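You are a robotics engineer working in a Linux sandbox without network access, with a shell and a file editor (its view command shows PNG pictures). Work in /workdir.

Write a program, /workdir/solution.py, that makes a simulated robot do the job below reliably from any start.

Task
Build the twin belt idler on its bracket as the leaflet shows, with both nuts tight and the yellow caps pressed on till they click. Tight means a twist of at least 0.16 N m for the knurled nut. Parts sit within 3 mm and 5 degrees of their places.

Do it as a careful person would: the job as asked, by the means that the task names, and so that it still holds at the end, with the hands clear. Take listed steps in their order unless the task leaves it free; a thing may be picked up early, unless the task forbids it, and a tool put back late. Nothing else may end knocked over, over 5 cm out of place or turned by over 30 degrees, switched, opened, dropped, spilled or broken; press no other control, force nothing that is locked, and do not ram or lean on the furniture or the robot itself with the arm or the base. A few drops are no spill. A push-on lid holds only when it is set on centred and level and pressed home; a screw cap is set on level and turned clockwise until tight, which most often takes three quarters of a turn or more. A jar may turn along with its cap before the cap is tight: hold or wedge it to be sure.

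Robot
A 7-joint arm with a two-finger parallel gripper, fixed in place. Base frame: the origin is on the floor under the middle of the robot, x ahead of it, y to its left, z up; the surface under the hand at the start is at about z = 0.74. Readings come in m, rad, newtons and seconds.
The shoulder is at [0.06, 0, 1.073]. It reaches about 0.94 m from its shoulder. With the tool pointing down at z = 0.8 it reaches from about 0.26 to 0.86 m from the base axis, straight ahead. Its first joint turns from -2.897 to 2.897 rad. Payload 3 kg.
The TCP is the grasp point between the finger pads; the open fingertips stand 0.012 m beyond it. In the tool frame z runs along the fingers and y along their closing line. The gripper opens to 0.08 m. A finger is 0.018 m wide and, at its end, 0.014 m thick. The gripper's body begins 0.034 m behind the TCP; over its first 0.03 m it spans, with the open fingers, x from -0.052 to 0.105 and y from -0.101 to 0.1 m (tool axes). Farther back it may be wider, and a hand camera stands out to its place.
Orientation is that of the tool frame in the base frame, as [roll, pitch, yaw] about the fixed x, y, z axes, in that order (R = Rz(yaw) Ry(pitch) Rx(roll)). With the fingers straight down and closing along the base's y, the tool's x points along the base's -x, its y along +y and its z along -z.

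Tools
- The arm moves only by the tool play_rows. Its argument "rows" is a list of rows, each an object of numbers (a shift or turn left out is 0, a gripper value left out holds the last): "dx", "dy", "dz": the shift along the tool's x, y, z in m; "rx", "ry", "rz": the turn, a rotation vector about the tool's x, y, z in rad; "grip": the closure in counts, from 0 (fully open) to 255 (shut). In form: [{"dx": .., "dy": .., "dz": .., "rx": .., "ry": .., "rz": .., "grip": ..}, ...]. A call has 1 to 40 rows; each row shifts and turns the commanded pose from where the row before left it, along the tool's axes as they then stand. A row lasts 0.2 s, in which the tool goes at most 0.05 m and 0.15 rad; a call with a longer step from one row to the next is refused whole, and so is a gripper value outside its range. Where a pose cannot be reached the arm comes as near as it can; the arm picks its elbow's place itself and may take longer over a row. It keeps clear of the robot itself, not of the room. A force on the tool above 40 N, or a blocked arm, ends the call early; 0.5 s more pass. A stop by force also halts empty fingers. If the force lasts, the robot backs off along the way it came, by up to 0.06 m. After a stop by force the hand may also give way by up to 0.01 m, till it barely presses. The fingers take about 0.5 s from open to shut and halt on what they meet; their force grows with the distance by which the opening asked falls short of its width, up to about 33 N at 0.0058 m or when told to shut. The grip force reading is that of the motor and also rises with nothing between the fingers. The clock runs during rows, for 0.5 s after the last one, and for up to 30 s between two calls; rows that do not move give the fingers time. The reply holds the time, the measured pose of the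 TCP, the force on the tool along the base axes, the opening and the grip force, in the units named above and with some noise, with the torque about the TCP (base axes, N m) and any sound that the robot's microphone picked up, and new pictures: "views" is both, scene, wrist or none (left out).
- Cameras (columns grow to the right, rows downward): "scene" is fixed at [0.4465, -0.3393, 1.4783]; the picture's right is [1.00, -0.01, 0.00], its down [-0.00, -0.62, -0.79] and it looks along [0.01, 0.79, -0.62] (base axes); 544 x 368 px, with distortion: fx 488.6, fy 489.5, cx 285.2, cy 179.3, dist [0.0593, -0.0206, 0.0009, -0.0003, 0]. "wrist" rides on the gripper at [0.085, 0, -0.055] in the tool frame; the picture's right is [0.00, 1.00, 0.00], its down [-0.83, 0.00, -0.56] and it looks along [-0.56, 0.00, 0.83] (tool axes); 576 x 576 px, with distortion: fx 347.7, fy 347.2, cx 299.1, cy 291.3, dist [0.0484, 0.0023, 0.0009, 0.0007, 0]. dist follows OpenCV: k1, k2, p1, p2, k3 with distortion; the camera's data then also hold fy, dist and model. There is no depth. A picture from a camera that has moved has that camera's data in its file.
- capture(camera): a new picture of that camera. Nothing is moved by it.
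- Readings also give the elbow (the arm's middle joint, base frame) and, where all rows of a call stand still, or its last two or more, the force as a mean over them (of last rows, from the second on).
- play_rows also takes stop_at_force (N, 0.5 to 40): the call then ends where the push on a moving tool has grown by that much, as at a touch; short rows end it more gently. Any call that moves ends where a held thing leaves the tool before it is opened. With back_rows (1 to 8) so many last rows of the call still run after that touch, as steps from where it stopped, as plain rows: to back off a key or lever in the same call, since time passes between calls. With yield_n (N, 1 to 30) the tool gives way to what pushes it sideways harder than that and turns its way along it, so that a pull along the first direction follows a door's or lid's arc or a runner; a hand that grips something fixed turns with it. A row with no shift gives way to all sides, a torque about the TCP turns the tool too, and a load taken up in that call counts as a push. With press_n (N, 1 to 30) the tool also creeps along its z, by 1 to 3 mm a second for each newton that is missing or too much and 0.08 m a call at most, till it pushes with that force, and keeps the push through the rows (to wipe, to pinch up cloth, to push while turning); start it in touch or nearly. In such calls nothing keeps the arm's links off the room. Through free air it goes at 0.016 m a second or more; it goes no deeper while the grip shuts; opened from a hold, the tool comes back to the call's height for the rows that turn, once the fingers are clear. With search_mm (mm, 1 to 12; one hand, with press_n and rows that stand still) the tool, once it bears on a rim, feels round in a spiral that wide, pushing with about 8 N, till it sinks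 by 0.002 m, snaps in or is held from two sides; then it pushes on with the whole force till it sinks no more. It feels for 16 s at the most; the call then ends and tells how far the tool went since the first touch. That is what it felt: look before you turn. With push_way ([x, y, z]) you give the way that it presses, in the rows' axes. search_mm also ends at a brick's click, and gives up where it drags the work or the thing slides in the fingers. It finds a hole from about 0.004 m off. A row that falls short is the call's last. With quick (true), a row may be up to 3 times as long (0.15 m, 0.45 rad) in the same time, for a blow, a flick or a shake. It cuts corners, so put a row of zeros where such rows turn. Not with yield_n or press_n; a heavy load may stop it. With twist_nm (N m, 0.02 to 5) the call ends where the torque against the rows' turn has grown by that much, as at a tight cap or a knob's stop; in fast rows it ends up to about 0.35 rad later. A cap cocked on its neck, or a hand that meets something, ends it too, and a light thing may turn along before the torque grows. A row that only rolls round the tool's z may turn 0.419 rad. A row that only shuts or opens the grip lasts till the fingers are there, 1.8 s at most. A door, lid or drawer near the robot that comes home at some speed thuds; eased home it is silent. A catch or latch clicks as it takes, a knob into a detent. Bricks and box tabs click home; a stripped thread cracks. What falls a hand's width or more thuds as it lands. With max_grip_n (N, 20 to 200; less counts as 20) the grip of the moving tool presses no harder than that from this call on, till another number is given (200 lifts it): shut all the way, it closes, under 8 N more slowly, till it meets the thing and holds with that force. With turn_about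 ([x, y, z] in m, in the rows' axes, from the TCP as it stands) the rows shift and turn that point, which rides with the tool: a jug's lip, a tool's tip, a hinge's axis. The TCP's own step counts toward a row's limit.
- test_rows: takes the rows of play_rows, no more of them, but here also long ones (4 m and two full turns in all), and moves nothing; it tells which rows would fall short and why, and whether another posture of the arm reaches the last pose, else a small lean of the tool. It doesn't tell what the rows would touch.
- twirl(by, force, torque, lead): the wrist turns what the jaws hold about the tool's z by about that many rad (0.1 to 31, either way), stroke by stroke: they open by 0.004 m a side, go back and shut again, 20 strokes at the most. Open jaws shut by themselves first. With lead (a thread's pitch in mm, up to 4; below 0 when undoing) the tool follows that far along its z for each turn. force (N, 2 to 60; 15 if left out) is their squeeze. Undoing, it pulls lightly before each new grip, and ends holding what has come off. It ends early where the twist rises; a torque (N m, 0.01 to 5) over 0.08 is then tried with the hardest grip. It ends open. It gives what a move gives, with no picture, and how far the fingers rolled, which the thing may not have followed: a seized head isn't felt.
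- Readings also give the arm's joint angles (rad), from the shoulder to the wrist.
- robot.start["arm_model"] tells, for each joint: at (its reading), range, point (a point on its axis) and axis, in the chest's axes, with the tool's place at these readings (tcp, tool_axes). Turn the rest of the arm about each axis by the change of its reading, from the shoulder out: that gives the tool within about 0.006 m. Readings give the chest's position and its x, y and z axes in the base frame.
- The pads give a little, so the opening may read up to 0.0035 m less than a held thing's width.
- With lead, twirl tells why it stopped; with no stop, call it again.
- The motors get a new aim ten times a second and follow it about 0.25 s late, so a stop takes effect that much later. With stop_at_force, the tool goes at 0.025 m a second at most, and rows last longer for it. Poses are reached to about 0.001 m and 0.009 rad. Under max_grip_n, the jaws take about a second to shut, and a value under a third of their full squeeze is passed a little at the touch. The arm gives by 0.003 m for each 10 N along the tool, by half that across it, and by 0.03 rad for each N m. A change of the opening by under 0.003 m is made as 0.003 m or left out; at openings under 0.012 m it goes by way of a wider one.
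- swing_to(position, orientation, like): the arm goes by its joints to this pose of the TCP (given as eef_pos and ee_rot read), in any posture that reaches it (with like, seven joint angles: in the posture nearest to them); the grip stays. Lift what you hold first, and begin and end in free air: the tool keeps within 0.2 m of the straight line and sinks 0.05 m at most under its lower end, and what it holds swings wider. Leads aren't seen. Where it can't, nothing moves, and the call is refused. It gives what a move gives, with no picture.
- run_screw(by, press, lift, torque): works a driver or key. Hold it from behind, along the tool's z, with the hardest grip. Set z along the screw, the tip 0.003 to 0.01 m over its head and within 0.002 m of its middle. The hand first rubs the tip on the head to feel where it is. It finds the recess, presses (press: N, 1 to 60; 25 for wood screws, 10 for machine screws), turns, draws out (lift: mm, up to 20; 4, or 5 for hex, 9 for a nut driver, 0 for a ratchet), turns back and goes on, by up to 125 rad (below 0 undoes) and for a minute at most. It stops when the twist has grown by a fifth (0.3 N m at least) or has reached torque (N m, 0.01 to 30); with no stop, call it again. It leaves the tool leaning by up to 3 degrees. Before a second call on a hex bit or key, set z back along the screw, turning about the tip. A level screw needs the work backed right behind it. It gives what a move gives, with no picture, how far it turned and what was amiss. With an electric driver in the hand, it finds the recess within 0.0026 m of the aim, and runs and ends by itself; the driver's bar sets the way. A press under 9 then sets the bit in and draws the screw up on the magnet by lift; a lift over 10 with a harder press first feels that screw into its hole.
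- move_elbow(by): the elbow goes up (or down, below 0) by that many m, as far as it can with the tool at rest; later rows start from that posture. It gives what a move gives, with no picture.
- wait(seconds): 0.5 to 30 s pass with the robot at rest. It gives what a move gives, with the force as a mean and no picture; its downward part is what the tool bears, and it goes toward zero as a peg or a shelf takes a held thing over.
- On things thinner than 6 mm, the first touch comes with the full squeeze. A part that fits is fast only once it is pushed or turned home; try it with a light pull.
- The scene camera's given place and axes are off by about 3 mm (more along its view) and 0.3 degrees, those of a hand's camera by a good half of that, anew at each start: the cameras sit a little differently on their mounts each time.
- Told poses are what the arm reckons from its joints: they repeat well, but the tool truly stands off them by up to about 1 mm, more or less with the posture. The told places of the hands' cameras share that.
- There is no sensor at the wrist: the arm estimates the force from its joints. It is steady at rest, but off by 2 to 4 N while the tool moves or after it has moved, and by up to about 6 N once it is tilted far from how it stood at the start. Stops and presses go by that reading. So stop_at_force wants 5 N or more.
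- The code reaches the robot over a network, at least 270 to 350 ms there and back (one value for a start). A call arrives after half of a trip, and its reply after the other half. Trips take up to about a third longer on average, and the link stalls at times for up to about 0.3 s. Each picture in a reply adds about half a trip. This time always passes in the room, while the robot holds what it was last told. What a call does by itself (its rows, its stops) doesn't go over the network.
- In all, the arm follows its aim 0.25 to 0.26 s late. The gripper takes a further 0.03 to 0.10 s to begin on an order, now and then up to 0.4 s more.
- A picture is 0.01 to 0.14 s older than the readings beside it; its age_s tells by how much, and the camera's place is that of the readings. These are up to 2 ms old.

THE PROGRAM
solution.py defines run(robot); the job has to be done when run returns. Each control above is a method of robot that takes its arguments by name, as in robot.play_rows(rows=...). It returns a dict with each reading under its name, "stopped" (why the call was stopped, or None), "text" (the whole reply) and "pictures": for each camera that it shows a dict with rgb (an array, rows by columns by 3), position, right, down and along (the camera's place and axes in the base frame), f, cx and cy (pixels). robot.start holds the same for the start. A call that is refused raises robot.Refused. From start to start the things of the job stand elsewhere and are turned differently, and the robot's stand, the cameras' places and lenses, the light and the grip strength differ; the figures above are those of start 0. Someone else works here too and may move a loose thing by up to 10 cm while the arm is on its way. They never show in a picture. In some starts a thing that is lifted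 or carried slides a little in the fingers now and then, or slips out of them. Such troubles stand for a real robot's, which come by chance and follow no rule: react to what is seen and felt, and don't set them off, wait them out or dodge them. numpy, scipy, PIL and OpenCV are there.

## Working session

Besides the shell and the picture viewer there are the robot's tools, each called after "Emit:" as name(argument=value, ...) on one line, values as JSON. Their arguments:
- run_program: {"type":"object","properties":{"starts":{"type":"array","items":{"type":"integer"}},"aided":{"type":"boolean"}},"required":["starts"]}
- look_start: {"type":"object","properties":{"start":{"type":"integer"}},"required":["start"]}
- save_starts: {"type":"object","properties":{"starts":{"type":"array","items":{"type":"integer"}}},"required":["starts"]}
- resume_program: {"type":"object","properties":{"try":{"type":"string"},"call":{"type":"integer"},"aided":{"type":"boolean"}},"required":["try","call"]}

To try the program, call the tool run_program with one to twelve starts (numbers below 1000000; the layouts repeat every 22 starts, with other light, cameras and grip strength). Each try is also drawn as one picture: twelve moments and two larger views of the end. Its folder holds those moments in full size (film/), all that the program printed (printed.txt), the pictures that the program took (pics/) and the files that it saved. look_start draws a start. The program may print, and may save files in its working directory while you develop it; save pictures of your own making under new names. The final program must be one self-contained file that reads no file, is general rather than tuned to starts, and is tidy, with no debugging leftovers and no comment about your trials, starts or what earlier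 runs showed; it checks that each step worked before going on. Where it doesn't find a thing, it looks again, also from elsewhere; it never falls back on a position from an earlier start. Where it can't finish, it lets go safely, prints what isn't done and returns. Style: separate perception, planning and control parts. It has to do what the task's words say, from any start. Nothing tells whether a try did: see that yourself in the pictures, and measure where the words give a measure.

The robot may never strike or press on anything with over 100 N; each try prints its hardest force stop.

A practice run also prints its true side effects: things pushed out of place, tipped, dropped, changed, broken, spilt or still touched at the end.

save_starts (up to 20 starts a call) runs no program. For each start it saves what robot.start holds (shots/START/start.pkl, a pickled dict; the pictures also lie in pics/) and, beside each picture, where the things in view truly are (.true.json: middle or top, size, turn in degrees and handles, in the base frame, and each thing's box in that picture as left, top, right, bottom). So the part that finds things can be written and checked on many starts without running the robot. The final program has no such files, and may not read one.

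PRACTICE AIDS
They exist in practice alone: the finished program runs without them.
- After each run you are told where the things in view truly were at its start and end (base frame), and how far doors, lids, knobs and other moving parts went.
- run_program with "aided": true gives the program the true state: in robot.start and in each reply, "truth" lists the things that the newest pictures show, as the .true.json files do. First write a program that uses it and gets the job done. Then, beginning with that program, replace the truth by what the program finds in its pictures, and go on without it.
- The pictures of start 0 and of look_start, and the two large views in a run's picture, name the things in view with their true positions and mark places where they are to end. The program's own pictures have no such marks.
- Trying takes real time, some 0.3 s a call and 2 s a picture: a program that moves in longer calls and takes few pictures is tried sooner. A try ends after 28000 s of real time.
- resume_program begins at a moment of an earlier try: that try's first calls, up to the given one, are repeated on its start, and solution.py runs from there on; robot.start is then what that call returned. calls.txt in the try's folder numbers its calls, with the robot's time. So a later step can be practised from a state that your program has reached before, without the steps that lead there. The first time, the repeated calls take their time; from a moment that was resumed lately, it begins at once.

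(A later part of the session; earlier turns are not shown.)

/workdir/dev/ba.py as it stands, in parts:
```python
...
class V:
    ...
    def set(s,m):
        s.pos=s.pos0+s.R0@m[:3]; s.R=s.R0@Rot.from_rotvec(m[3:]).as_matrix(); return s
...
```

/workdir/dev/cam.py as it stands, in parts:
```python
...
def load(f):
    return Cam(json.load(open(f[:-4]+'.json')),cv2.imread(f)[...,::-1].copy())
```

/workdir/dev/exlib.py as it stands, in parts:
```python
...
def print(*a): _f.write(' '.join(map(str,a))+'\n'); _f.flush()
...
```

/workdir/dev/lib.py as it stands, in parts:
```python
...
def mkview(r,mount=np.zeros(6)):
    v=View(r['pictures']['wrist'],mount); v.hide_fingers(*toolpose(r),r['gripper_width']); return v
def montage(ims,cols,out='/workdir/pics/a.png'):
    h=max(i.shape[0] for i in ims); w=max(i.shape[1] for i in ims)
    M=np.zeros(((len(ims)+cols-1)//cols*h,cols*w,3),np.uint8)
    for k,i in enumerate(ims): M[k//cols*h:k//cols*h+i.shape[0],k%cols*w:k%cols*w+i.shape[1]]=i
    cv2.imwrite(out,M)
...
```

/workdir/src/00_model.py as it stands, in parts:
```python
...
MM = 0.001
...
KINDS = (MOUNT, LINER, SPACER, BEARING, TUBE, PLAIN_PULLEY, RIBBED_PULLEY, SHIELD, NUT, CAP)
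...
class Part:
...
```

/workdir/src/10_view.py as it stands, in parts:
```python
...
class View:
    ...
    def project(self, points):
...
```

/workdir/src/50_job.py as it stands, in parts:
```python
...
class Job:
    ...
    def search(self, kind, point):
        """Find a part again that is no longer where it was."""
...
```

```bash
cd /workdir && cat src/40_arm.py src/50_job.py dev/proxy.py dev/build.sh dev/lib.py dev/tags.py
```

```text
# =============================================================================
# Control
# =============================================================================

ROW_SECONDS, MOST_ROWS, ROW_TURN, ROW_ROLL = 0.2, 40, 0.14, 0.41
STILL = {"dx": 0.0}
GIVE = 0.5 * MM     # how far the hand lags its aim for each newton that it presses with


def row(shift, rotation=(0.0, 0.0, 0.0)):
    return dict(zip(("dx", "dy", "dz", "rx", "ry", "rz"), map(float, (*shift, *rotation))))


def grip_row(opening):
    return {"grip": int(np.clip(round(255 * (1 - opening / FULL_OPENING)), 0, 255))}


class Arm:
    """Moves the hand through poses. Rows count from the robot's last aim, so that aim is tracked here."""

    def __init__(self, robot):
        self.robot, self.reading = robot, robot.start
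        self.aim_tcp, self.aim_axes = self.tcp, self.axes
        wound = bearing(self.tcp) + np.pi - self.reading["joint angles"][6]
        self.pose = Pose(self.tcp, wound + wrap(np.arctan2(self.axes[1, 0], self.axes[0, 0]) - wound))

    @property
    def tcp(self):
        return np.array(self.reading["eef_pos"], float)

    @property
    def axes(self):
        return Rotation.from_euler("xyz", self.reading["ee_rot"]).as_matrix()

    @property
    def opening(self):
        return self.reading["gripper_width"]

    def play(self, rows, **options):
        """Play rows and follow the aim along. Tells whether they ran to their end."""
        self.reading = self.robot.play_rows(rows=rows, **options)
        for step in rows:
            self.aim_tcp = self.aim_tcp + self.aim_axes @ [step.get(key, 0.0) for key in ("dx", "dy", "dz")]
            self.aim_axes = self.aim_axes @ turn([step.get(key, 0.0) for key in ("rx", "ry", "rz")])
        miss, twist = self.tcp - self.aim_tcp, Rotation.from_matrix(self.aim_axes.T @ self.axes).as_rotvec()
        arrived = not self.reading["stopped"] and np.linalg.norm(miss) < 6 * MM and np.linalg.norm(twist) < 0.05
        self.aim_tcp = self.aim_tcp + (0.5 if arrived else 1.0) * miss
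        self.aim_axes = self.aim_axes @ turn((0.3 if np.linalg.norm(twist) < 0.03 else 1.0) * twist)
        if not arrived:
            side = self.axes[:, 0]
            heading = self.pose.heading + wrap(np.arctan2(side[1], side[0]) - self.pose.heading)
            self.pose = Pose(self.tcp, heading, np.arcsin(side[2]))
        return arrived

    def move(self, *poses, speed=0.2, opening=None, **options):
        """Go through the poses in turn and come to rest. Tells whether the hand got there."""
        steps = steps_through([self.pose, *poses], speed * ROW_SECONDS, ROW_TURN - 0.02)
        while steps:
            batch, steps = steps[:MOST_ROWS - 2], steps[MOST_ROWS - 2:]
            rows, tcp, axes = [], self.aim_tcp, self.aim_axes
            for pose in batch:
                rows.append(row((pose.tcp - tcp) @ axes, Rotation.from_matrix(axes.T @ pose.axes).as_rotvec()))
                tcp, axes = pose.tcp, pose.axes
            if opening is not None:
                rows[0].update(grip_row(opening))
            self.pose = batch[-1]
            if not self.play(rows + [STILL] * 2, **(dict(options, views="none") if steps else options)):
                return False
        return True

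    def grip(self, opening, **options):
        self.play([grip_row(opening), STILL], **options)

    def roll(self, angle, sink=0.0, step=ROW_ROLL):
        """Rows that roll the upright hand clockwise by this angle, as seen from above, while it sinks."""
        count = max(1, int(np.ceil(abs(angle) / step)))
        self.pose = Pose(self.pose.tcp - sink * UP, self.pose.heading - angle)
        return [row((0, 0, sink / count), (0, 0, angle / count))] * count

    def press(self, force, rows=10, **options):
        """Press along the fingers, then take the push off again. Tells what was heard."""
        self.play([STILL] * rows, press_n=force, **options)
        self.pose = replace(self.pose, tcp=self.tcp)
        self.aim_tcp = self.tcp + GIVE * force * self.axes[:, 2]
        return str(self.reading.get("heard", ""))


# =============================================================================
# The job
# =============================================================================

# (x, y, z) in the bracket's frame, swing and lean of the poses that calibrate the hand's camera.
CALIBRATION_POSES = [((-0.08, 0, 0.19), 0, 0), ((-0.03, -0.02, 0.12), 0.8, 0), ((0, 0, 0.125), 0, 0.35),
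                     ((-0.03, 0.02, 0.12), -0.8, 0), ((-0.09, 0, 0.11), 0, -0.25)]
# (distance from the shoulder, bearing from the bracket) of the places where parts are looked for, in turn.
SURVEY = [[(0.68, -0.32), (0.74, -0.55), (0.68, 0.32), (0.74, 0.55)], [(0.8, 0.4), (0.6, 0.45), (0.6, -0.45), (0.8, -0.4)],
          [(0.72, -0.8), (0.55, -0.7), (0.52, -0.1), (0.52, 0.15), (0.55, 0.7), (0.72, 0.8)]]
SURVEY_HEIGHT = 0.25
SEEN = 0.35         # the likeness from which a part counts as being there


class Job:
    def __init__(self, robot):
        self.robot, self.arm = robot, Arm(robot)
        self.mount, self.bench, self.hold = np.zeros(6), None, None

    # ----- looking ---------------------------------------------------------

    def view(self):
        """The hand camera's picture from the last move."""
        view = View(self.arm.reading["pictures"]["wrist"], self.mount)
        view.hide_fingers(self.arm.tcp, self.arm.axes, self.arm.opening)
        return view

    def travel(self, goal, opening=None, **options):
        """Go to a pose over the top of everything. The fingers change their opening once they are up."""
        arm = self.arm
        way = self.bench.route(arm.pose, goal, opening or arm.opening, self.hold) if self.bench else [goal]
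        if opening and self.bench and way[0].tcp[2] > arm.tcp[2] + 5 * MM:
            arm.move(way.pop(0))
        if not arm.move(*way, opening=opening, **options):
            raise Trouble(f"the arm did not get there ({arm.reading['stopped'] or 'out of reach'})")

    def look_from(self, pose, opening=FULL_OPENING):
        self.travel(pose, opening, views="wrist")
        return self.view()

    def find_bracket(self):
        """Look where the fixed camera shows something red, then all along the table."""
        hints = [bracket.origin for bracket, _ in spot_brackets(View(self.robot.start["pictures"]["scene"]))[:3]]
        hints += [0.7 * level(angle) + ROUGH_TABLE_Z * UP for angle in np.arange(1.5, -1.6, -0.5)]
        for point in hints:
            for _ in range(2):
                view = self.look_from(lookout(point, 0.2))
                spots = spot_brackets(view)
                if not spots:
                    break
                bracket, match = fit_bracket(view, spots[0][0], 4 * MM, (12, 8, 4, 2.5))
                if spots[0][1] and match > 0.7:
                    return bracket, view
                point = spots[0][0].origin
        raise Trouble("the bracket is nowhere to be seen")

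    def get_ready(self):
        """Find the bracket, calibrate the hand's camera on it, and find the leaflet and the parts."""
        bracket, first = self.find_bracket()
        facing = bearing(bracket.origin) + wrap(2 * (bracket.yaw - bearing(bracket.origin))) / 2
        sightings = [(first, bracket)]
        for place, swing, lean in CALIBRATION_POSES[1:]:
            view = self.look_from(Pose(Bracket(bracket.origin, facing).point(*place), facing + np.pi + swing, lean))
            sightings.append((view, fit_bracket(view, bracket, 4 * MM, (12, 8, 4, 2.5))[0]))
        self.mount, bracket, misfit = calibrate(sightings)
        if misfit > 0.5:
            raise Trouble("the pictures of the bracket do not agree")
        self.bench = Bench(bracket, find_leaflet([view for view, _ in sightings], bracket))
        dbg('calib', self.mount * 1e3, bracket, misfit, self.bench.leaflet)
        self.survey([first])

    def survey(self, earlier=()):
        """Look over the table, ever more widely, until all the parts still needed have been seen twice."""
        bench, views = self.bench, []
        for places in SURVEY:
            for distance, angle in places:
                point = np.r_[SHOULDER[:2], bench.floors[0]] + distance * level(bearing(bench.bracket.origin) + angle)
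                views.append(self.look_from(lookout(point, SURVEY_HEIGHT)))
            bench.leaflet = find_leaflet([*earlier, *views[:4]], bench.bracket) or bench.leaflet
            bench.loose = [part for part in find_parts(views, bench.floors, bench.may_stand) if part.looks > 1]
            dbg('survey', bench.leaflet, [(p.kind.name, p.foot.round(3).tolist(), round(float(p.score), 2)) for p in bench.loose])
            if not any(self.missing(kind) for kind in KINDS):
                return

    def missing(self, kind):
        needed = sum(step.kind is kind for step in STEPS if step not in self.bench.done)
        return sum(part.kind is kind for part in self.bench.loose) < needed

    def search(self, kind, point):
        """Find a part again that is no longer where it was."""
        bench = self.bench
        views = [self.look_from(lookout(np.r_[point[:2], bench.floors[0]], 0.2, aside)) for aside in (-0.05, 0.05)]
        found = [part for part in find_parts(views, bench.floors, bench.may_stand) if part.looks > 1]
        bench.loose = found + [old for old in bench.loose if not any(overlap([], old, part) for part in found)]
        dbg('SEARCH', kind.name, [(p.kind.name, p.foot.round(3).tolist(), round(float(p.score), 2)) for p in found])
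        if self.missing(kind):
            self.survey()

    def refit_bracket(self, view):
        """The bracket as the arm has it in this posture."""
        held = [self.hold.part(self.arm.tcp, self.arm.axes).surface] if self.hold else []
        for surface in self.bench.built() + held:
            view.hide(surface)
        bracket, match = fit_bracket(view, self.bench.bracket, 0.5 * MM, (5, 3, 2))
        dbg('refit', (bracket.origin - self.bench.bracket.origin) * 1e3, '%.4f %.2f' % (bracket.yaw - self.bench.bracket.yaw, match))
        return bracket if match > 0.6 else self.bench.bracket

    # ----- taking ----------------------------------------------------------

    def see_hold(self, view, expected, freedoms):
        """How the picture has the part in the fingers, and how many pixels that is from what was expected."""
        arm, kind = self.arm, expected.kind
        guess = expected.part(arm.tcp, arm.axes)
        if kind is MOUNT:
            guess = replace(guess, squash=0.7 * (1 - arm.opening / kind.width))
        part = fit_part([view], guess, freedoms, (6, 3, 2))
        hold = Hold.measured(part, arm.tcp, arm.axes)
        dbg('hold', kind.name, 'd', (hold.foot - expected.foot) * 1e3, 'tilt %.3f score %.2f px %.1f' % (hold.lean - expected.lean, part.score, pixels_apart(view, guess, part)))
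        tag(kind='hold', name=kind.name, foot=part.foot, axes=part.axes, squash=part.squash)
        if abs(arm.opening - kind.width + 2 * MM) > 3.5 * MM or part.score < 0.2:
            raise Trouble(f"the {kind.name} is not in the fingers as it should be")
        return hold, pixels_apart(view, guess, part)

    def check_hold(self, view):
        """Follow the part if it has slid in the fingers since the last look."""
        before, hold = self.last_seen, self.hold
        seen, apart = self.see_hold(view, before, leeway(np.array([2, 0.3, 2]) * MM, self.arm.axes, 0.05))
        if apart > 2:
            self.hold = Hold(hold.kind, hold.foot + seen.foot - before.foot, hold.lean + seen.lean - before.lean)
            self.last_seen = seen
            dbg('SLID')

    def take(self, step):
        arm, bench, kind = self.arm, self.bench, step.kind
        if not any(part.kind is kind for part in bench.loose):
            self.survey()
        choice = [part for part in bench.loose if part.kind is kind]
        if not choice:
            raise Trouble(f"no {kind.name} is to be seen")
        part = max(choice, key=lambda part: np.linalg.norm(part.foot - SHOULDER))
        hold, heading = bench.grasp(part, step)
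        dbg('TAKE', step, part.foot, 'lean', hold.lean, 'wind %.2f' % (heading - bearing(part.foot)))
        view = self.look_from(hold.pose(part.foot + HOVER * UP, heading), kind.width + JAW_ROOM)
        bench.loose.remove(part)
        seen = fit_part([view], part, ON_ITS_FLOOR, (8, 4, 2))
        dbg('hover', (seen.foot - part.foot) * 1e3, '%.2f' % seen.score)
        tag(kind='hover', name=kind.name, foot=seen.foot, axes=seen.axes)
        if seen.score < SEEN:
            raise Trouble(f"the {kind.name} is no longer where it was")
        pose = hold.pose(seen.foot, heading)
        if not arm.move(pose.shifted(25 * MM * UP), pose, speed=0.025, stop_at_force=12):
            raise Trouble(f"the fingers met something on their way to the {kind.name}")
        self.hold = Hold.measured(seen, arm.tcp, arm.axes)
        self.hold = replace(self.hold, foot=self.hold.foot * [1, 0, 1])
        arm.grip(RUBBER_GRIP if kind is MOUNT else 0.0, views="wrist")
        self.last_seen, apart = self.see_hold(self.view(), self.hold, leeway(np.array([2, 2, 1]) * MM))
        if apart > 5:
            self.hold = self.last_seen

    # ----- fitting ---------------------------------------------------------

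    def set_on(self, step):
        """Take the held part onto its stud or into its hole, as far as the hand can go along."""
        arm, bench = self.arm, self.bench
        heading = bench.place_heading(step, self.hold)[1]
        self.travel(self.hold.pose(bench.bracket.point(0, step.y, step.entry + 12 * MM), heading), views="wrist")
        for attempt in range(4):
            view = self.view()
            self.check_hold(view)
            bracket, hold = self.refit_bracket(view), self.hold
            release = max(bench.release_height(step, hold, heading, bench.obstacles()), STOPS_AT.get(step.kind, -1.0))
            above, below = (hold.pose(bracket.point(0, step.y, z), heading) for z in (step.entry + 5 * MM, release))
            arm.move(above, below, speed=0.025, stop_at_force=7)
            height = hold.part(arm.tcp, arm.axes).foot[2] - bracket.origin[2]
            dbg('INSERT', step, attempt, 'wind %.2f release %.1f reached %.1f' % (heading - bearing(below.tcp), release * 1e3, height * 1e3), (arm.tcp - below.tcp) * 1e3)
            if height < release + 2.5 * MM:
                return bracket
            arm.move(above.shifted(7 * MM * UP), speed=0.05, views="wrist")
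        raise Trouble(f"the {step} does not go on")

    def let_go(self):
        self.arm.grip(self.hold.kind.width + JAW_ROOM)
        self.hold = None

    def tighten(self, step, bracket):
        """Run the nut down with a light grip, then turn it with a firm one until the twist is there."""
        arm, wide = self.arm, NUT.width + 10 * MM
        self.let_go()
        hold, height = Hold.planned(NUT, 0.0), THREAD_START
        least, most = self.bench.stroke(hold.pose(bracket.point(0, step.y, step.seat + 4 * MM), 0.0).tcp, wide)
        left = (THREAD_START - step.seat) / THREAD_PITCH * 2 * np.pi
        while left > 0:
            arm.play([grip_row(wide)] + arm.roll(arm.pose.heading - most) + [STILL])
            arm.move(hold.pose(bracket.point(0, step.y, height), most))
            angle = min(left, most - least)
            sink = angle / (2 * np.pi) * THREAD_PITCH
            arm.play([grip_row(NUT.width - 2.5 * MM)] + arm.roll(angle, sink) + [STILL])
            left, height = left - angle, height - sink
        for attempt in range(3):
            arm.play([grip_row(wide)] + arm.roll(arm.pose.heading - bearing(arm.tcp) - np.pi - 0.3) + [STILL])
            arm.move(hold.pose(bracket.point(0, step.y, height), arm.pose.heading), views="wrist")
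            arm.play([grip_row(0.0)] + [STILL] * 3)
            twists = [arm.reading["torque"][2]]
            for _ in range(4):
                arm.play(arm.roll(0.12, step=0.04) + [STILL] * 2)
                twists.append(arm.reading["torque"][2])
            arm.play([grip_row(wide)] + [STILL] * 3)
            dbg('TWIST', twists, arm.reading["torque"][2])

    def press_cap(self, step):
        for force in (12, 16, 20):
            heard = self.arm.press(force)
            dbg('CAP', force, heard)
            if heard:
                break
        self.arm.move(self.arm.pose)
        self.let_go()

    def check_seat(self, step, bracket):
        arm = self.arm
        arm.move(arm.pose.at_height(max(arm.tcp[2] + 30 * MM, bracket.origin[2] + TRAVEL_HEIGHT + FINGER_TIP + 3 * MM)), speed=0.1, views="wrist")
        expected = self.bench.seated(step, bracket)
        part = fit_part([self.view()], expected, leeway(np.array([0.5, 0.5, 2]) * MM), (5, 3, 2))
        dbg('SEAT', step, (part.foot - expected.foot) * 1e3, '%.2f' % part.score)
        tag(kind='seat', name=step.kind.name, foot=part.foot, axes=part.axes, among=part.among)

    def fit(self, step):
        for attempt in range(3):
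            try:
                self.take(step)
                break
            except Trouble as trouble:
                dbg('TROUBLE', trouble)
                if self.hold:
                    self.let_go()
                self.search(step.kind, self.arm.tcp)
        bracket = self.set_on(step)
        if step.kind is NUT:
            self.tighten(step, bracket)
        elif step.kind is CAP:
            self.press_cap(step)
        else:
            self.let_go()
        self.check_seat(step, bracket)
        self.bench.done.append(step)


RUBBER_GRIP = 26.5 * MM
STOPS_AT = {NUT: THREAD_START - MM, CAP: 68 * MM}


def run(robot):
    job = Job(robot)
    job.get_ready()
    for step in STEPS:
        job.fit(step)


# ---- development wrapper ----
import pickle as _pickle, time as _time, builtins as _bi, traceback as _tb
_logf = open('log.txt', 'w')
np.set_printoptions(precision=4, suppress=True, linewidth=220)
def dbg(*a):
    _logf.write(' '.join(map(str, a)) + '\n'); _logf.flush()
class _Proxy:
    def __init__(s, r):
        s._r = r; s.start = r.start; s.Refused = r.Refused; s.log = [r.start]; s.t0 = _time.time()
    def __getattr__(s, name):
        f = getattr(s._r, name)
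        def call(**kw):
            r = f(**kw); r['kw'] = {k: v for k, v in kw.items()}; s.log.append(r)
            std = ('clock', 'eef_pos', 'ee_rot', 'contact_force', 'mean force', 'torque', 'gripper_width', 'grip_force', 'joint angles', 'elbow', 'joints allow', 'chest', 'truth')
            ex = [l[:110] for l in r['text'].split('\n') if not l.startswith(std)]
            if 'eef_pos' in r:
                dbg('  #%d' % (len(s.log) - 1), 't%.0f/%.0f' % (r['clock'], _time.time() - s.t0), len(kw.get('rows', ())), {k: v for k, v in kw.items() if k != 'rows'} or '', r['eef_pos'], 'F', r['contact_force'], 'T', r['torque'][2], 'q7', r['joint angles'][6], 'w', r['gripper_width'], r['grip_force'], ex or '')
            else:
                dbg('  #%d' % (len(s.log) - 1), name, kw)
            return r
        return call
_run = run
def run(robot):
    global _P
    _P = _Proxy(robot)
    try:
        _run(_P)
    except Exception:
        dbg(_tb.format_exc()); _bi.print(_tb.format_exc()[-150:])
    finally:
        _pickle.dump(_P.log, open('log.pkl', 'wb'))
def tag(**kw):
    _P.log[-1].setdefault('tags', {}).update(kw)
#!/bin/bash
cd /workdir && cat src/*.py dev/proxy.py > solution.py && python3 -c "import ast;ast.parse(open('solution.py').read())"
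import pickle,glob,time,sys,os,numpy as np
np.set_printoptions(precision=2,suppress=True,linewidth=200)
exec(compile(''.join(open(f).read() for f in sorted(glob.glob('/workdir/src/*.py'))),'/workdir/solution.py','exec'))
def toolpose(r): return np.array(r['eef_pos']),Rotation.from_euler('xyz',r['ee_rot']).as_matrix()
def mkview(r,mount=np.zeros(6)):
    v=View(r['pictures']['wrist'],mount); v.hide_fingers(*toolpose(r),r['gripper_width']); return v
def montage(ims,cols,out='/workdir/pics/a.png'):
    h=max(i.shape[0] for i in ims); w=max(i.shape[1] for i in ims)
    M=np.zeros(((len(ims)+cols-1)//cols*h,cols*w,3),np.uint8)
    for k,i in enumerate(ims): M[k//cols*h:k//cols*h+i.shape[0],k%cols*w:k%cols*w+i.shape[1]]=i
    cv2.imwrite(out,M)
NAMES={'rubber mount':MOUNT,'mount liner':LINER,'spacer ring':SPACER,'ball bearing':BEARING,'distance tube':TUBE,'plain pulley':PLAIN_PULLEY,'ribbed pulley':RIBBED_PULLEY,'dust shield':SHIELD,'knurled nut':NUT,'thread cap':CAP}
def truth(r,L):
    T=[(NAMES[k['name']],np.array(k['centre'])) for k in r['truth'] if k['name'] in NAMES and NAMES[k['name']] not in (NUT,CAP)]
    sh=[k for k in L[0]['truth'] if k['name']=='dust shield']; p=[k for k in L[0]['truth'] if k['name']=='plain pulley'][0]; l=[k for k in L[0]['truth'] if k['name']=='mount liner'][0]
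    u=level(np.radians(p['yaw'])); w=np.cross(UP,u); o=np.array(sh[0]['centre'])
    for k,a in ((NUT,-.0117),(NUT,.052),(CAP,.115),(CAP,.170)): T.append((k,o+a*u-.074*w))
    return T
def data():
    C=pickle.load(open('/workdir/dev/cal.pkl','rb'))
    for f in C:
        m,o,y=C[f]; yield f[5:16],pickle.load(open(f,'rb')),m,Bracket(o,y)
def crop(v,part,size=300,label='',half=None):
    px=v.project(part.placed(part_outline(part,v.eye)[0])); c=(px.max(0)+px.min(0))/2; half=half or (px.max(0)-px.min(0)).max()*.7
    s=size/2/half; M=np.array([[s,0,size/2-s*c[0]],[0,s,size/2-s*c[1]]])
    im=cv2.warpAffine((255*np.clip(v.rgb/230,0,1)**.8).astype(np.uint8)[...,::-1].copy(),M,(size,size),flags=cv2.INTER_CUBIC)
    for p in px: cv2.circle(im,tuple(((p*s+M[:,2])*4).round().astype(int).tolist()),4,(0,255,0),-1,cv2.LINE_AA,2)
    im=im[::-1,::-1].copy(); cv2.putText(im,label,(3,14),0,.45,(255,0,255),1); return im
from lib import *
import re
# tags.py run kind[,kind] [name-filter] [cols] [size]
ims=[]
for f in sorted(glob.glob('runs/'+sys.argv[1]+'/log.pkl')):
    L=pickle.load(open(f,'rb')); m=np.array(re.search(r'calib \[(.*?)\]',open(f[:-3]+'txt').read())[1].split(),float)*MM
    for i,r in enumerate(L):
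        t=r.get('tags',{})
        if t.get('kind') in sys.argv[2].split(',') and re.search(sys.argv[3],t['name']):
            k=[k for k in KINDS if k.name==t['name']][0]; v=mkview(r,m); p=Part(k,t['foot'],axes=t['axes'],among=t.get('among',()),squash=t.get('squash',0))
            ims.append(crop(v,p,size=int(sys.argv[5]),label='%s #%d %.2f'%(f.split('start')[1][:-8],i,likeness(v,p))))
montage(ims[:60],int(sys.argv[4]))
```

```bash
cd /workdir && ls runs | tail -30 && grep -v '^  #' runs/015_start100/log.txt | cut -c1-200 | grep -v survey
```

```text
006_start8
007_start8
008_start8
009_start8
010_start8
011_start8
012_start23
012_start29
012_start43
013_start44
013_start46
013_start47
013_start49
013_start50
013_start53
013_start55
013_start57
013_start59
013_start61
013_start63
013_start65
014_start100
014_start101
014_start102
014_start103
014_start109
014_start117
015_start100
015_start109
015_start117
calib [ 0.1918 -0.8322 -2.1059 -3.8424  2.0914  2.0081] Bracket(origin=array([0.4878, 0.5587, 0.7622]), yaw=np.float64(0.7849613829149202)) 0.14240246720363497 Leaflet(foot=array([0.5594, 0.712 , 0.74
TAKE left rubber mount [0.2328 0.8091 0.7482] lean 0.6 wind 6.28
hover [0.2269 0.6713 0.1128] 0.87
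hold rubber mount d [-1.5448  0.2876  1.2202] tilt 0.000 score 0.70 px 1.1
hold rubber mount d [-0.3404 -0.0456  0.3141] tilt 0.024 score 0.81 px 1.6
refit [ 0.6667 -0.1674  0.4114] -0.0024 0.93
INSERT left rubber mount 0 wind 5.78 release -9.0 reached -8.9 [-0.3369  0.3792  0.1087]
SEAT left rubber mount [0.2531 0.4268 1.1579] 0.84
TAKE right rubber mount [0.3126 0.7674 0.7482] lean 0.6 wind 6.28
hover [0.2856 0.6509 0.0931] 0.87
hold rubber mount d [-1.1934  0.3381  0.8154] tilt -0.000 score 0.70 px 1.2
hold rubber mount d [ 0.407   0.1039 -0.2858] tilt 0.022 score 0.74 px 1.4
refit [0.5926 0.3896 0.5296] 0.0003 0.98
INSERT right rubber mount 0 wind 6.58 release -8.0 reached -8.0 [ 0.2397 -0.0378 -0.0381]
SEAT right rubber mount [ 0.8338 -0.2945  1.3429] 0.87
TAKE left liner [0.7805 0.2868 0.7483] lean 0.6 wind 6.18
hover [0.8867 0.1904 0.0475] 0.89
hold liner d [-1.1368  0.1803  0.37  ] tilt -0.000 score 0.82 px 1.5
hold liner d [-0.3479 -0.2474 -1.3224] tilt 0.056 score 0.95 px 1.0
refit [0.5584 0.2081 0.3145] -0.0015 0.90
INSERT left liner 0 wind 5.78 release -3.0 reached -2.7 [1.0197 0.8775 0.3323]
SEAT left liner [ 0.1076  0.1559 -1.4954] 0.98
TAKE right liner [0.7313 0.2523 0.7483] lean 0.6 wind 6.28
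hover [ 0.1342 -0.6704 -0.0384] 0.77
hold liner d [0.7786 0.3652 0.1083] tilt 0.000 score 0.59 px 2.4
hold liner d [-1.6485 -0.1048 -0.3216] tilt 0.060 score 0.95 px 0.9
refit [0.7527 0.413  0.4381] 0.0003 1.00
INSERT right liner 0 wind 6.48 release -6.0 reached -6.2 [ 0.1924 -0.1653 -0.1724]
SEAT right liner [ 0.4197 -0.1885 -1.1965] 0.98
TAKE left spacer [0.1233 0.6857 0.7482] lean 0.0 wind 3.14
hover [-0.2702  0.3357 -0.1573] 0.83
hold spacer d [-0.8357  0.2463  0.4816] tilt 0.000 score 0.75 px 1.0
hold spacer d [ 0.4111 -0.2225 -0.1195] tilt -0.011 score 0.75 px 0.9
refit [-0.17   -0.2564 -0.134 ] 0.0005 1.00
INSERT left spacer 0 wind 3.14 release 29.0 reached 49.9 [ 0.2818  0.3447 20.9018]
hold spacer d [ 0.3416 -0.0453 -0.4152] tilt -0.016 score 0.78 px 0.8
refit [-0.0801 -0.2114 -0.1695] 0.0005 1.00
INSERT left spacer 1 wind 3.14 release 29.0 reached 29.1 [0.0912 0.299  0.1373]
SEAT left spacer [ 0.2824 -0.1208  0.482 ] 0.86
TAKE right spacer [0.1766 0.658  0.7482] lean 0.0 wind 3.14
hover [-0.2706  0.3742 -0.1414] 0.85
hold spacer d [-0.7554  0.2096  0.3244] tilt 0.000 score 0.72 px 1.0
hold spacer d [ 0.2392 -0.2174 -0.2986] tilt -0.009 score 0.75 px 0.9
refit [-0.1647 -0.0311 -0.0718] 0.0001 0.99
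INSERT right spacer 0 wind 3.14 release 30.0 reached 30.3 [-0.0459  0.0673  0.3463]
SEAT right spacer [0.1383 0.0987 0.6655] 0.81
TAKE left bearing [0.1532 0.7609 0.7482] lean 0.0 wind 3.14
hover [-0.4147 -0.8043  0.0277] 0.70
hold bearing d [-1.3107  0.1308  0.5725] tilt 0.000 score 0.74 px 1.3
hold bearing d [-0.8082 -0.1061 -0.1172] tilt 0.015 score 0.74 px 1.8
refit [-0.0001 -0.1041 -0.0005] 0.0003 1.00
INSERT left bearing 0 wind 3.14 release 30.0 reached 50.6 [ 0.0862  0.1522 20.5613]
hold bearing d [ 0.0062  0.1741 -0.0449] tilt -0.027 score 0.80 px 1.1
refit [-0.0304 -0.0872 -0.0506] 0.0003 1.00
INSERT left bearing 1 wind 3.14 release 30.0 reached 49.7 [ 0.2147 -0.0665 19.7114]
hold bearing d [ 0.6556  0.2703 -0.1944] tilt -0.033 score 0.80 px 1.2
refit [-0.242  -0.3512 -0.0478] 0.0002 1.00
INSERT left bearing 2 wind 3.14 release 30.0 reached 30.4 [-0.1744 -0.1032  0.4086]
SEAT left bearing [ 0.1568  0.1824 -0.1052] 0.88
TAKE right bearing [0.2082 0.732  0.7482] lean 0.0 wind 3.14
hover [-0.1946 -0.4723 -0.0434] 0.71
hold bearing d [-1.0603  0.3783  0.5266] tilt 0.000 score 0.76 px 1.5
hold bearing d [ 0.2013 -0.3996  0.1395] tilt 0.000 score 0.78 px 1.6
refit [ 0.0785 -0.0783 -0.0971] 0.0002 1.00
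INSERT right bearing 0 wind 3.14 release 31.0 reached 31.1 [0.1911 0.0073 0.1187]
SEAT right bearing [-0.0188  0.1956 -0.3903] 0.85
TAKE left tube [0.2309 0.6286 0.7482] lean 0.0 wind 3.14
hover [-1.1083 -0.7738  0.0119] 0.43
hold tube d [ 1.4597 -0.0385 -1.3087] tilt -0.000 score 0.36 px 1.0
hold tube d [-3.9314  0.0282  2.2341] tilt -0.006 score 0.54 px 2.0
SLID
refit [-0.0167 -0.1705 -0.0887] 0.0016 1.00
INSERT left tube 0 wind 3.14 release 26.0 reached 48.9 [-0.4994  0.9429 22.8698]
hold tube d [-4.2707  0.1689  2.3348] tilt 0.029 score 0.67 px 1.6
refit [-0.0466 -0.0442 -0.0624] 0.0041 1.00
INSERT left tube 1 wind 3.14 release 26.0 reached 47.8 [ 0.5048  0.9913 21.8435]
hold tube d [-4.1799  0.16    2.2391] tilt 0.035 score 0.67 px 1.6
refit [-0.3274 -0.1998 -0.053 ] 0.0039 1.00
INSERT left tube 2 wind 3.14 release 26.0 reached 46.1 [ 0.8798  1.141  20.134 ]
hold tube d [-4.2984  0.0194  2.1316] tilt 0.040 score 0.64 px 1.9
refit [ 0.0678 -0.31   -0.0049] 0.0041 1.00
INSERT left tube 3 wind 3.14 release 26.0 reached 46.9 [ 0.2899  1.1566 20.886 ]
Traceback (most recent call last):
  File "solution.py", line 1196, in run
    _run(_P)
    ~~~~^^^^
  File "solution.py", line 1167, in run
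    job.fit(step)
    ~~~~~~~^^^^^^
  File "solution.py", line 1148, in fit
    bracket = self.set_on(step)
  File "solution.py", line 1090, in set_on
    raise Trouble(f"the {step} does not go on")
<run_path>.Trouble: the left tube does not go on
```

View /workdir/start0/pics/000_scene.png

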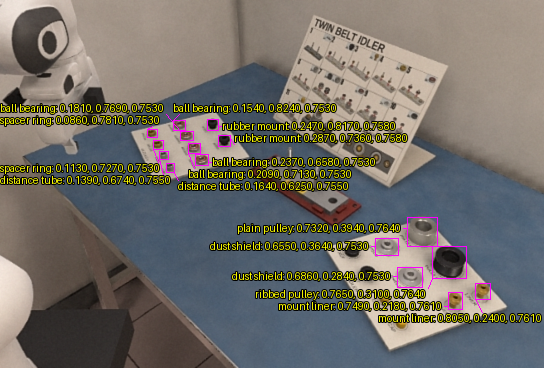

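```bash
cd /workdir && cat dev/prof.py; cat > dev/raw.py <<'E'
from lib import *
import re
# raw.py run kind name cols size [max] : crops without overlay
ims=[]
for f in sorted(glob.glob('runs/'+sys.argv[1]+'/log.pkl')):
    L=pickle.load(open(f,'rb')); m=np.array(re.search(r'calib \[(.*?)\]',open(f[:-3]+'txt').read())[1].split(),float)*MM
    seen=set()
    for i,r in enumerate(L):
        t=r.get('tags',{})
        if t.get('kind') in sys.argv[2].split(',') and re.search(sys.argv[3],t['name']):
            key=(t['name'],t['kind'],r['eef_pos'][2]>0.8)
            if key in seen: continue
            seen.add(key)
            k=[k for k in KINDS if k.name==t['name']][0]; v=mkview(r,m); p=Part(k,t['foot'],axes=t['axes'])
            px=v.project(p.surface); c=(px.max(0)+px.min(0))/2; half=(px.max(0)-px.min(0)).max()*.8; size=int(sys.argv[5])
            s=size/2/half; M=np.array([[s,0,size/2-s*c[0]],[0,s,size/2-s*c[1]]])
            im=cv2.warpAffine((255*np.clip(v.rgb/230,0,1)**.8).astype(np.uint8)[...,::-1].copy(),M,(size,size),flags=cv2.INTER_CUBIC)[::-1,::-1].copy()
            cv2.putText(im,'%s #%d'%(f.split('start')[1][:-8],i),(3,14),0,.45,(255,0,255),1); ims.append(im)
montage(ims[:60],int(sys.argv[4]))
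E
PYTHONPATH=dev python3 dev/raw.py '015_*' hold 'tube|spacer|bearing' 6 250
```

```text
from ba import *
L=pickle.load(open('/workdir/runs/005_start8/log.pkl','rb')); x8=np.load('x8.npy')
def view(i): return V(L[i]['pictures']['wrist']).set(x8[:6])
# side elevation: resample the picture on the vertical plane through the axis, square to the view
items=[('mount',(0.765,0.319),44,[(15,21),(15,12),(9,0),(6.5,21)]),('liner',(0.781,-0.341),55,[(11,26),(11,18),(5.5,0),(3.5,26)]),('spacer',(0.62,0.417),41,[(12,10),(12,0),(6.7,10)]),('bearing',(0.689,0.347),44,[(16,10),(16,0),(6.7,10),(13.8,10),(8.7,10)]),
('tube',(0.609,0.358),41,[(9,14),(9,0),(6.7,14)]),('plain',(0.809,-0.166),52,[(28,32),(28,0),(17,32)]),('ribbed',(0.819,-0.256),52,[(28,32),(28,29),(26,0),(17,32)]),('shield',(0.737,-0.26),49,[(23,1.5),(12,10),(12,3),(6.7,10)]),('nut',(0.66,-0.236),49,[(15,12),(15,0),(5.5,12)]),('cap',(0.667,-0.299),49,[(9,0),(9,12.5),(7,15)])]
ims=[]
for n,xy,i,rings in items:
    v=view(i); c=np.r_[xy,0.7488]
    def pts(c):
        P=[];T=[]
        for r,z in rings:
            p,t=circ(c+[0,0,z/1000],r/1000,48)
            if z<max(q[1] for q in rings)-3: k=((p-c)[:,:2]@(v.pos-c)[:2])>0; p=p[k];t=t[k]
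            P.append(p);T.append(t)
        return np.vstack(P),np.vstack(T)
    P0,T=pts(c); d=np.zeros(3)
    for rng in (4,3,2):
        m,nn,ok=v.edges(P0+d,T,rng); d=least_squares(lambda d:np.r_[((v.proj(P0+d)-m)*nn).sum(1)[ok],d[2]*3000],d,loss='cauchy',f_scale=.5,x_scale=1e-3).x
    print(n,d*1000)
    uv=v.proj(P0+d); lo=uv.min(0); hi=uv.max(0); s=(hi-lo).max()*1.25; o=(lo+hi)/2-s/2; k=380/s
    im=cv2.warpAffine(v.rgb[...,::-1].copy(),np.array([[k,0,-o[0]*k],[0,k,-o[1]*k]]),(380,380),flags=cv2.INTER_CUBIC); im=((im/255.)**0.7*255).astype(np.uint8)
    for q in (uv-o)*k: cv2.circle(im,(int(round(q[0])),int(round(q[1]))),1,(0,255,0),-1)
    ims.append(im)
cv2.imwrite('/workdir/pics/t.png',np.vstack([np.hstack(ims[:5]),np.hstack(ims[5:])]))Traceback (most recent call last):
  File "/workdir/dev/raw.py", line 1, in <module>
    from lib import *
  File "/workdir/dev/lib.py", line 3, in <module>
    exec(compile(''.join(open(f).read() for f in sorted(glob.glob('/workdir/src/*.py'))),'/workdir/solution.py','exec'))
    ~~~~^^^^^^^^^^^^^^^^^^^^^^^^^^^^^^^^^^^^^^^^^^^^^^^^^^^^^^^^^^^^^^^^^^^^^^^^^^^^^^^^^^^^^^^^^^^^^^^^^^^^^^^^^^^^^^^^
  File "/workdir/solution.py", line 11, in <module>
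    import cv2
ModuleNotFoundError: No module named 'cv2'
```

View /workdir/pics/a.png

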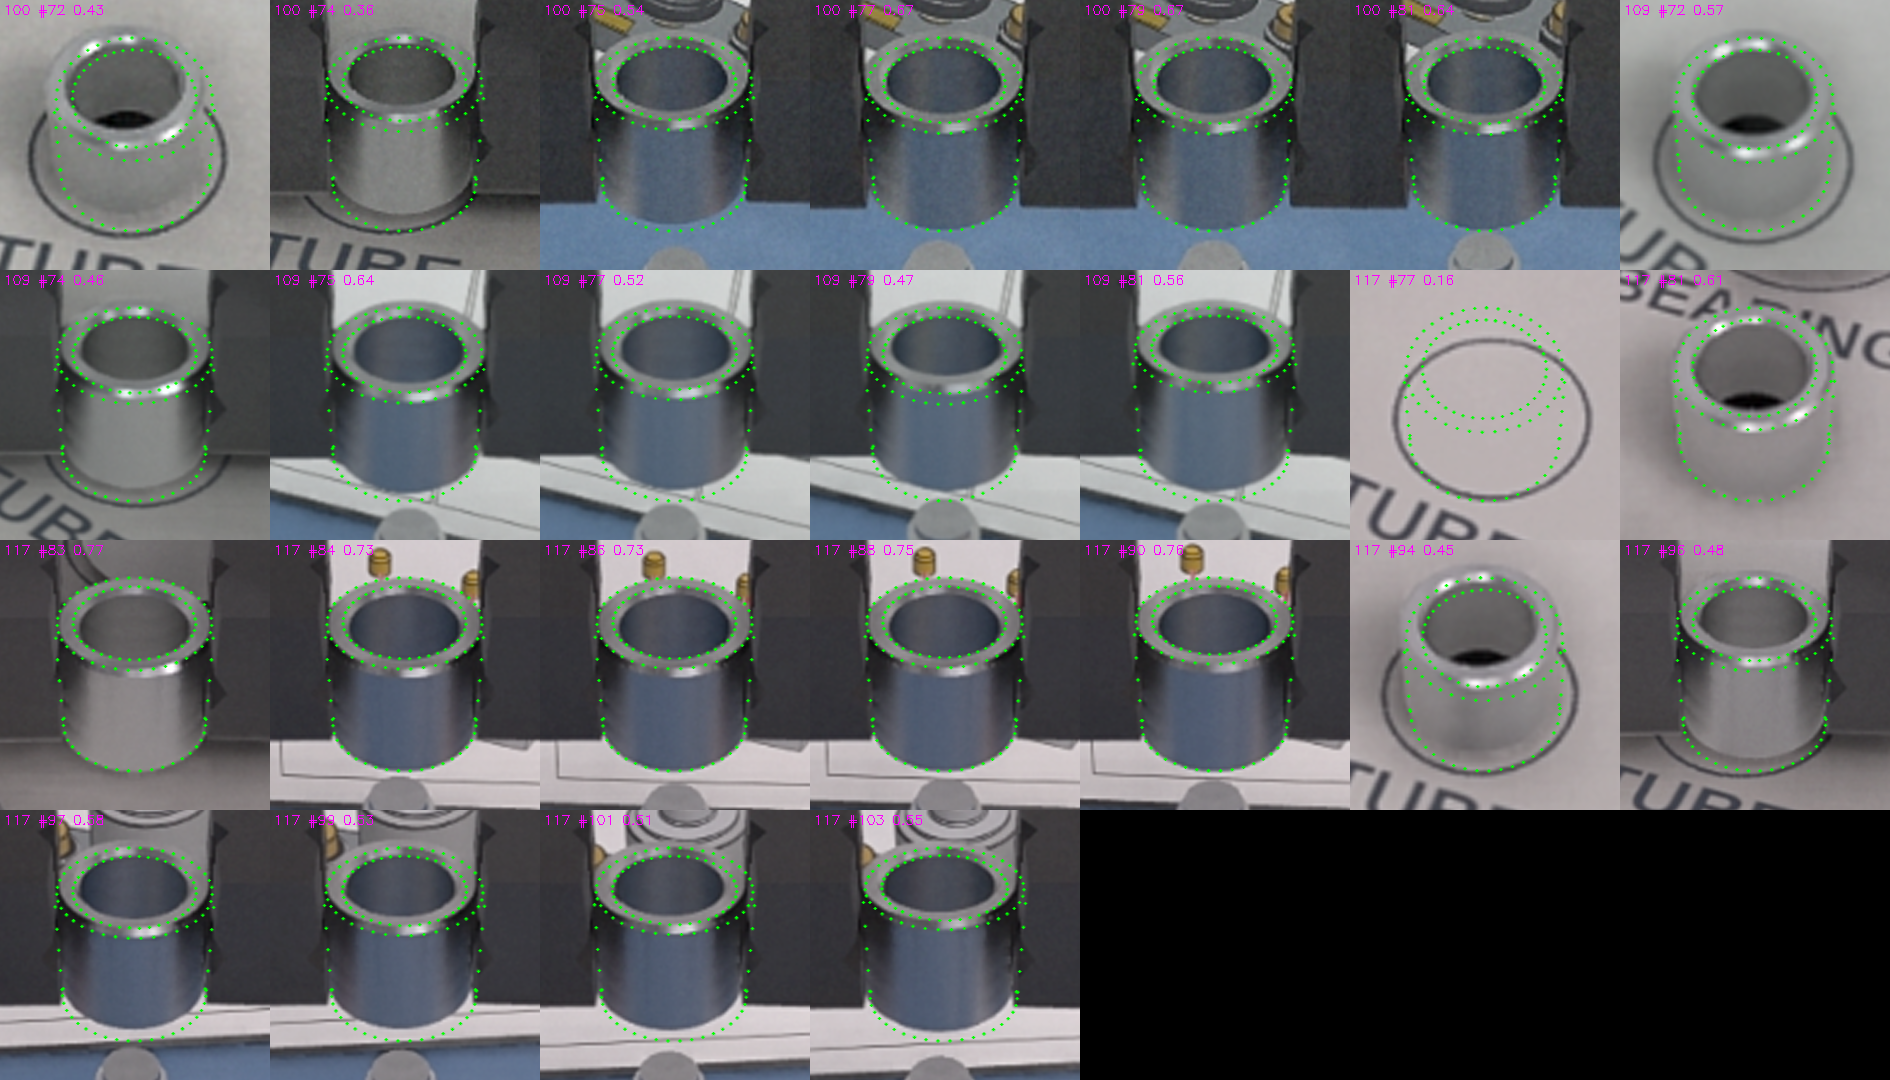

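```bash
cd /workdir && python3 dev/raw.py '015_*' hold 'tube|spacer|bearing' 6 250; cat dev/t_fit.py; python3 - <<'E'
import pickle
L=pickle.load(open('/workdir/runs/013_start44/log.pkl','rb'))
for i,r in enumerate(L):
    if 'tags' in r: print(i,r['tags'], r['eef_pos'])
print(L[0]['truth'][:2])
E
```

```text
from lib import *
S={}; ims=[]
for name,L,m,b in data():
    z=b.table_z+CARD_HEIGHT
    if '46' in name:
        V=[mkview(r,m) for r in L[17:19]]
        for k,c in truth(L[17],L):
            if k is LINER:
                p=fit_part(V,Part(k,np.r_[c[:2],z]),np.array([3,3,.3])*MM,(3,2)); ims+=[crop(v,k,p.foot,label='%.2f'%likeness(v,k,p.foot)) for v in V]
    for i,r in enumerate(L):
        if r.get('tags',{}).get('kind')!='hover': continue
        t=r['tags']['thing']; k=NAMES[t['name']]; V=[mkview(r,m),mkview(L[i+1],m)]
        g=Part(k,np.r_[t['centre'][:2],z]); R=toolpose(r)[1]; B=turn(np.arctan2(R[1,0],R[0,0])*UP)
        a=fit_part(V[:1],g,np.array([3,3,.01])*MM,(6,3,2)); d=fit_part(V[1:],a,np.array([3,3,.01])*MM,(5,3,2)); both=fit_part(V,a,np.array([3,3,2])*MM,(5,3,2)); free=fit_part(V[1:],both,np.array([5,5,5])*MM,(4,3,2))
        if a.score<.3: print(name,i,k.name,a.score); continue
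        S.setdefault(k.name,[]).append([a.score,d.score,*((d.foot-a.foot)@B*1e3)[:2],(both.foot[2]-z)*1e3,(free.foot[2]-z)*1e3])
        if '61' in name: ims+=[crop(v,k,both.foot,label='%.2f'%likeness(v,k,both.foot)) for v in V]
for k,a in S.items(): print('%14s'%k,len(a),np.min(a,0)[:2],np.mean(a,0),np.std(a,0)[2:])
montage(ims,6)
1 {'kind': 'calib'} [0.4258, 0.5045, 0.9509]
2 {'kind': 'calib'} [0.4759, 0.5259, 0.882]
3 {'kind': 'calib'} [0.448, 0.5538, 0.8826]
4 {'kind': 'calib'} [0.4837, 0.561, 0.8865]
5 {'kind': 'calib'} [0.419, 0.498, 0.8721]
6 {'kind': 'survey'} [0.2703, 0.5833, 0.99]
7 {'kind': 'survey'} [0.1038, 0.6586, 0.99]
8 {'kind': 'hover', 'thing': {'name': 'spacer ring', 'centre': [0.113, 0.727, 0.753], 'size': [0.024, 0.024, 0.01], 'yaw': -63.0, 'tilt': 0, 'foot_top_z': [0.748, 0.758]}} [0.1127, 0.7267, 0.8126]
9 {'kind': 'down', 'thing': {'name': 'spacer ring', 'centre': [0.113, 0.727, 0.753], 'size': [0.024, 0.024, 0.01], 'yaw': -63.0, 'tilt': 0, 'foot_top_z': [0.748, 0.758]}} [0.1134, 0.7271, 0.7628]
11 {'kind': 'hover', 'thing': {'name': 'distance tube', 'centre': [0.164, 0.625, 0.755], 'size': [0.018, 0.018, 0.014], 'yaw': -63.0, 'tilt': 0, 'foot_top_z': [0.748, 0.762]}} [0.1644, 0.6254, 0.815]
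12 {'kind': 'down', 'thing': {'name': 'distance tube', 'centre': [0.164, 0.625, 0.755], 'size': [0.018, 0.018, 0.014], 'yaw': -63.0, 'tilt': 0, 'foot_top_z': [0.748, 0.762]}} [0.1641, 0.625, 0.7653]
14 {'kind': 'hover', 'thing': {'name': 'ball bearing', 'centre': [0.237, 0.658, 0.753], 'size': [0.032, 0.032, 0.01], 'yaw': -63.0, 'tilt': 0, 'foot_top_z': [0.748, 0.758]}} [0.237, 0.6577, 0.8121]
15 {'kind': 'down', 'thing': {'name': 'ball bearing', 'centre': [0.237, 0.658, 0.753], 'size': [0.032, 0.032, 0.01], 'yaw': -63.0, 'tilt': 0, 'foot_top_z': [0.748, 0.758]}} [0.237, 0.658, 0.7627]
17 {'kind': 'survey'} [0.5311, 0.3392, 0.9889]
18 {'kind': 'survey'} [0.6814, 0.2232, 0.9894]
19 {'kind': 'hover', 'thing': {'name': 'dust shield', 'centre': [0.686, 0.284, 0.753], 'size': [0.046, 0.046, 0.01], 'yaw': -69.0, 'tilt': 0, 'foot_top_z': [0.748, 0.758]}} [0.6863, 0.284, 0.814]
20 {'kind': 'down', 'thing': {'name': 'dust shield', 'centre': [0.686, 0.284, 0.753], 'size': [0.046, 0.046, 0.01], 'yaw': -69.0, 'tilt': 0, 'foot_top_z': [0.748, 0.758]}} [0.6856, 0.2846, 0.7638]
22 {'kind': 'hover', 'thing': {'name': 'plain pulley', 'centre': [0.732, 0.394, 0.764], 'size': [0.056, 0.056, 0.032], 'yaw': -69.0, 'tilt': 0, 'foot_top_z': [0.748, 0.78]}} [0.7319, 0.3945, 0.8326]
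23 {'kind': 'down', 'thing': {'name': 'plain pulley', 'centre': [0.732, 0.394, 0.764], 'size': [0.056, 0.056, 0.032], 'yaw': -69.0, 'tilt': 0, 'foot_top_z': [0.748, 0.78]}} [0.7319, 0.3939, 0.7824]
25 {'kind': 'hover', 'thing': {'name': 'ribbed pulley', 'centre': [0.765, 0.31, 0.764], 'size': [0.056, 0.056, 0.032], 'yaw': -69.0, 'tilt': 0, 'foot_top_z': [0.748, 0.78]}} [0.7648, 0.3098, 0.8322]
26 {'kind': 'down', 'thing': {'name': 'ribbed pulley', 'centre': [0.765, 0.31, 0.764], 'size': [0.056, 0.056, 0.032], 'yaw': -69.0, 'tilt': 0, 'foot_top_z': [0.748, 0.78]}} [0.7652, 0.3099, 0.7828]
29 {'kind': 'hover', 'thing': {'name': 'mount liner', 'centre': [0.805, 0.24, 0.761], 'size': [0.022, 0.022, 0.026], 'yaw': -69.0, 'tilt': 0, 'foot_top_z': [0.748, 0.774]}} [0.803, 0.2394, 0.8274]
30 {'kind': 'down', 'thing': {'name': 'mount liner', 'centre': [0.805, 0.24, 0.761], 'size': [0.022, 0.022, 0.026], 'yaw': -69.0, 'tilt': 0, 'foot_top_z': [0.748, 0.774]}} [0.8039, 0.2394, 0.7778]
33 {'kind': 'hover', 'thing': {'name': 'rubber mount', 'centre': [0.247, 0.817, 0.758], 'size': [0.03, 0.03, 0.021], 'yaw': -63.0, 'tilt': 0, 'foot_top_z': [0.748, 0.769]}} [0.2472, 0.8163, 0.8216]
34 {'kind': 'down', 'thing': {'name': 'rubber mount', 'centre': [0.247, 0.817, 0.758], 'size': [0.03, 0.03, 0.021], 'yaw': -63.0, 'tilt': 0, 'foot_top_z': [0.748, 0.769]}} [0.2475, 0.8161, 0.7718]
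[{'name': 'spacer ring', 'centre': [0.086, 0.781, 0.753], 'size': [0.024, 0.024, 0.01], 'yaw': -63.0, 'tilt': 0, 'foot_top_z': [0.748, 0.758]}, {'name': 'ball bearing', 'centre': [0.154, 0.824, 0.753], 'size': [0.032, 0.032, 0.01], 'yaw': -63.0, 'tilt': 0, 'foot_top_z': [0.748, 0.758]}]
```

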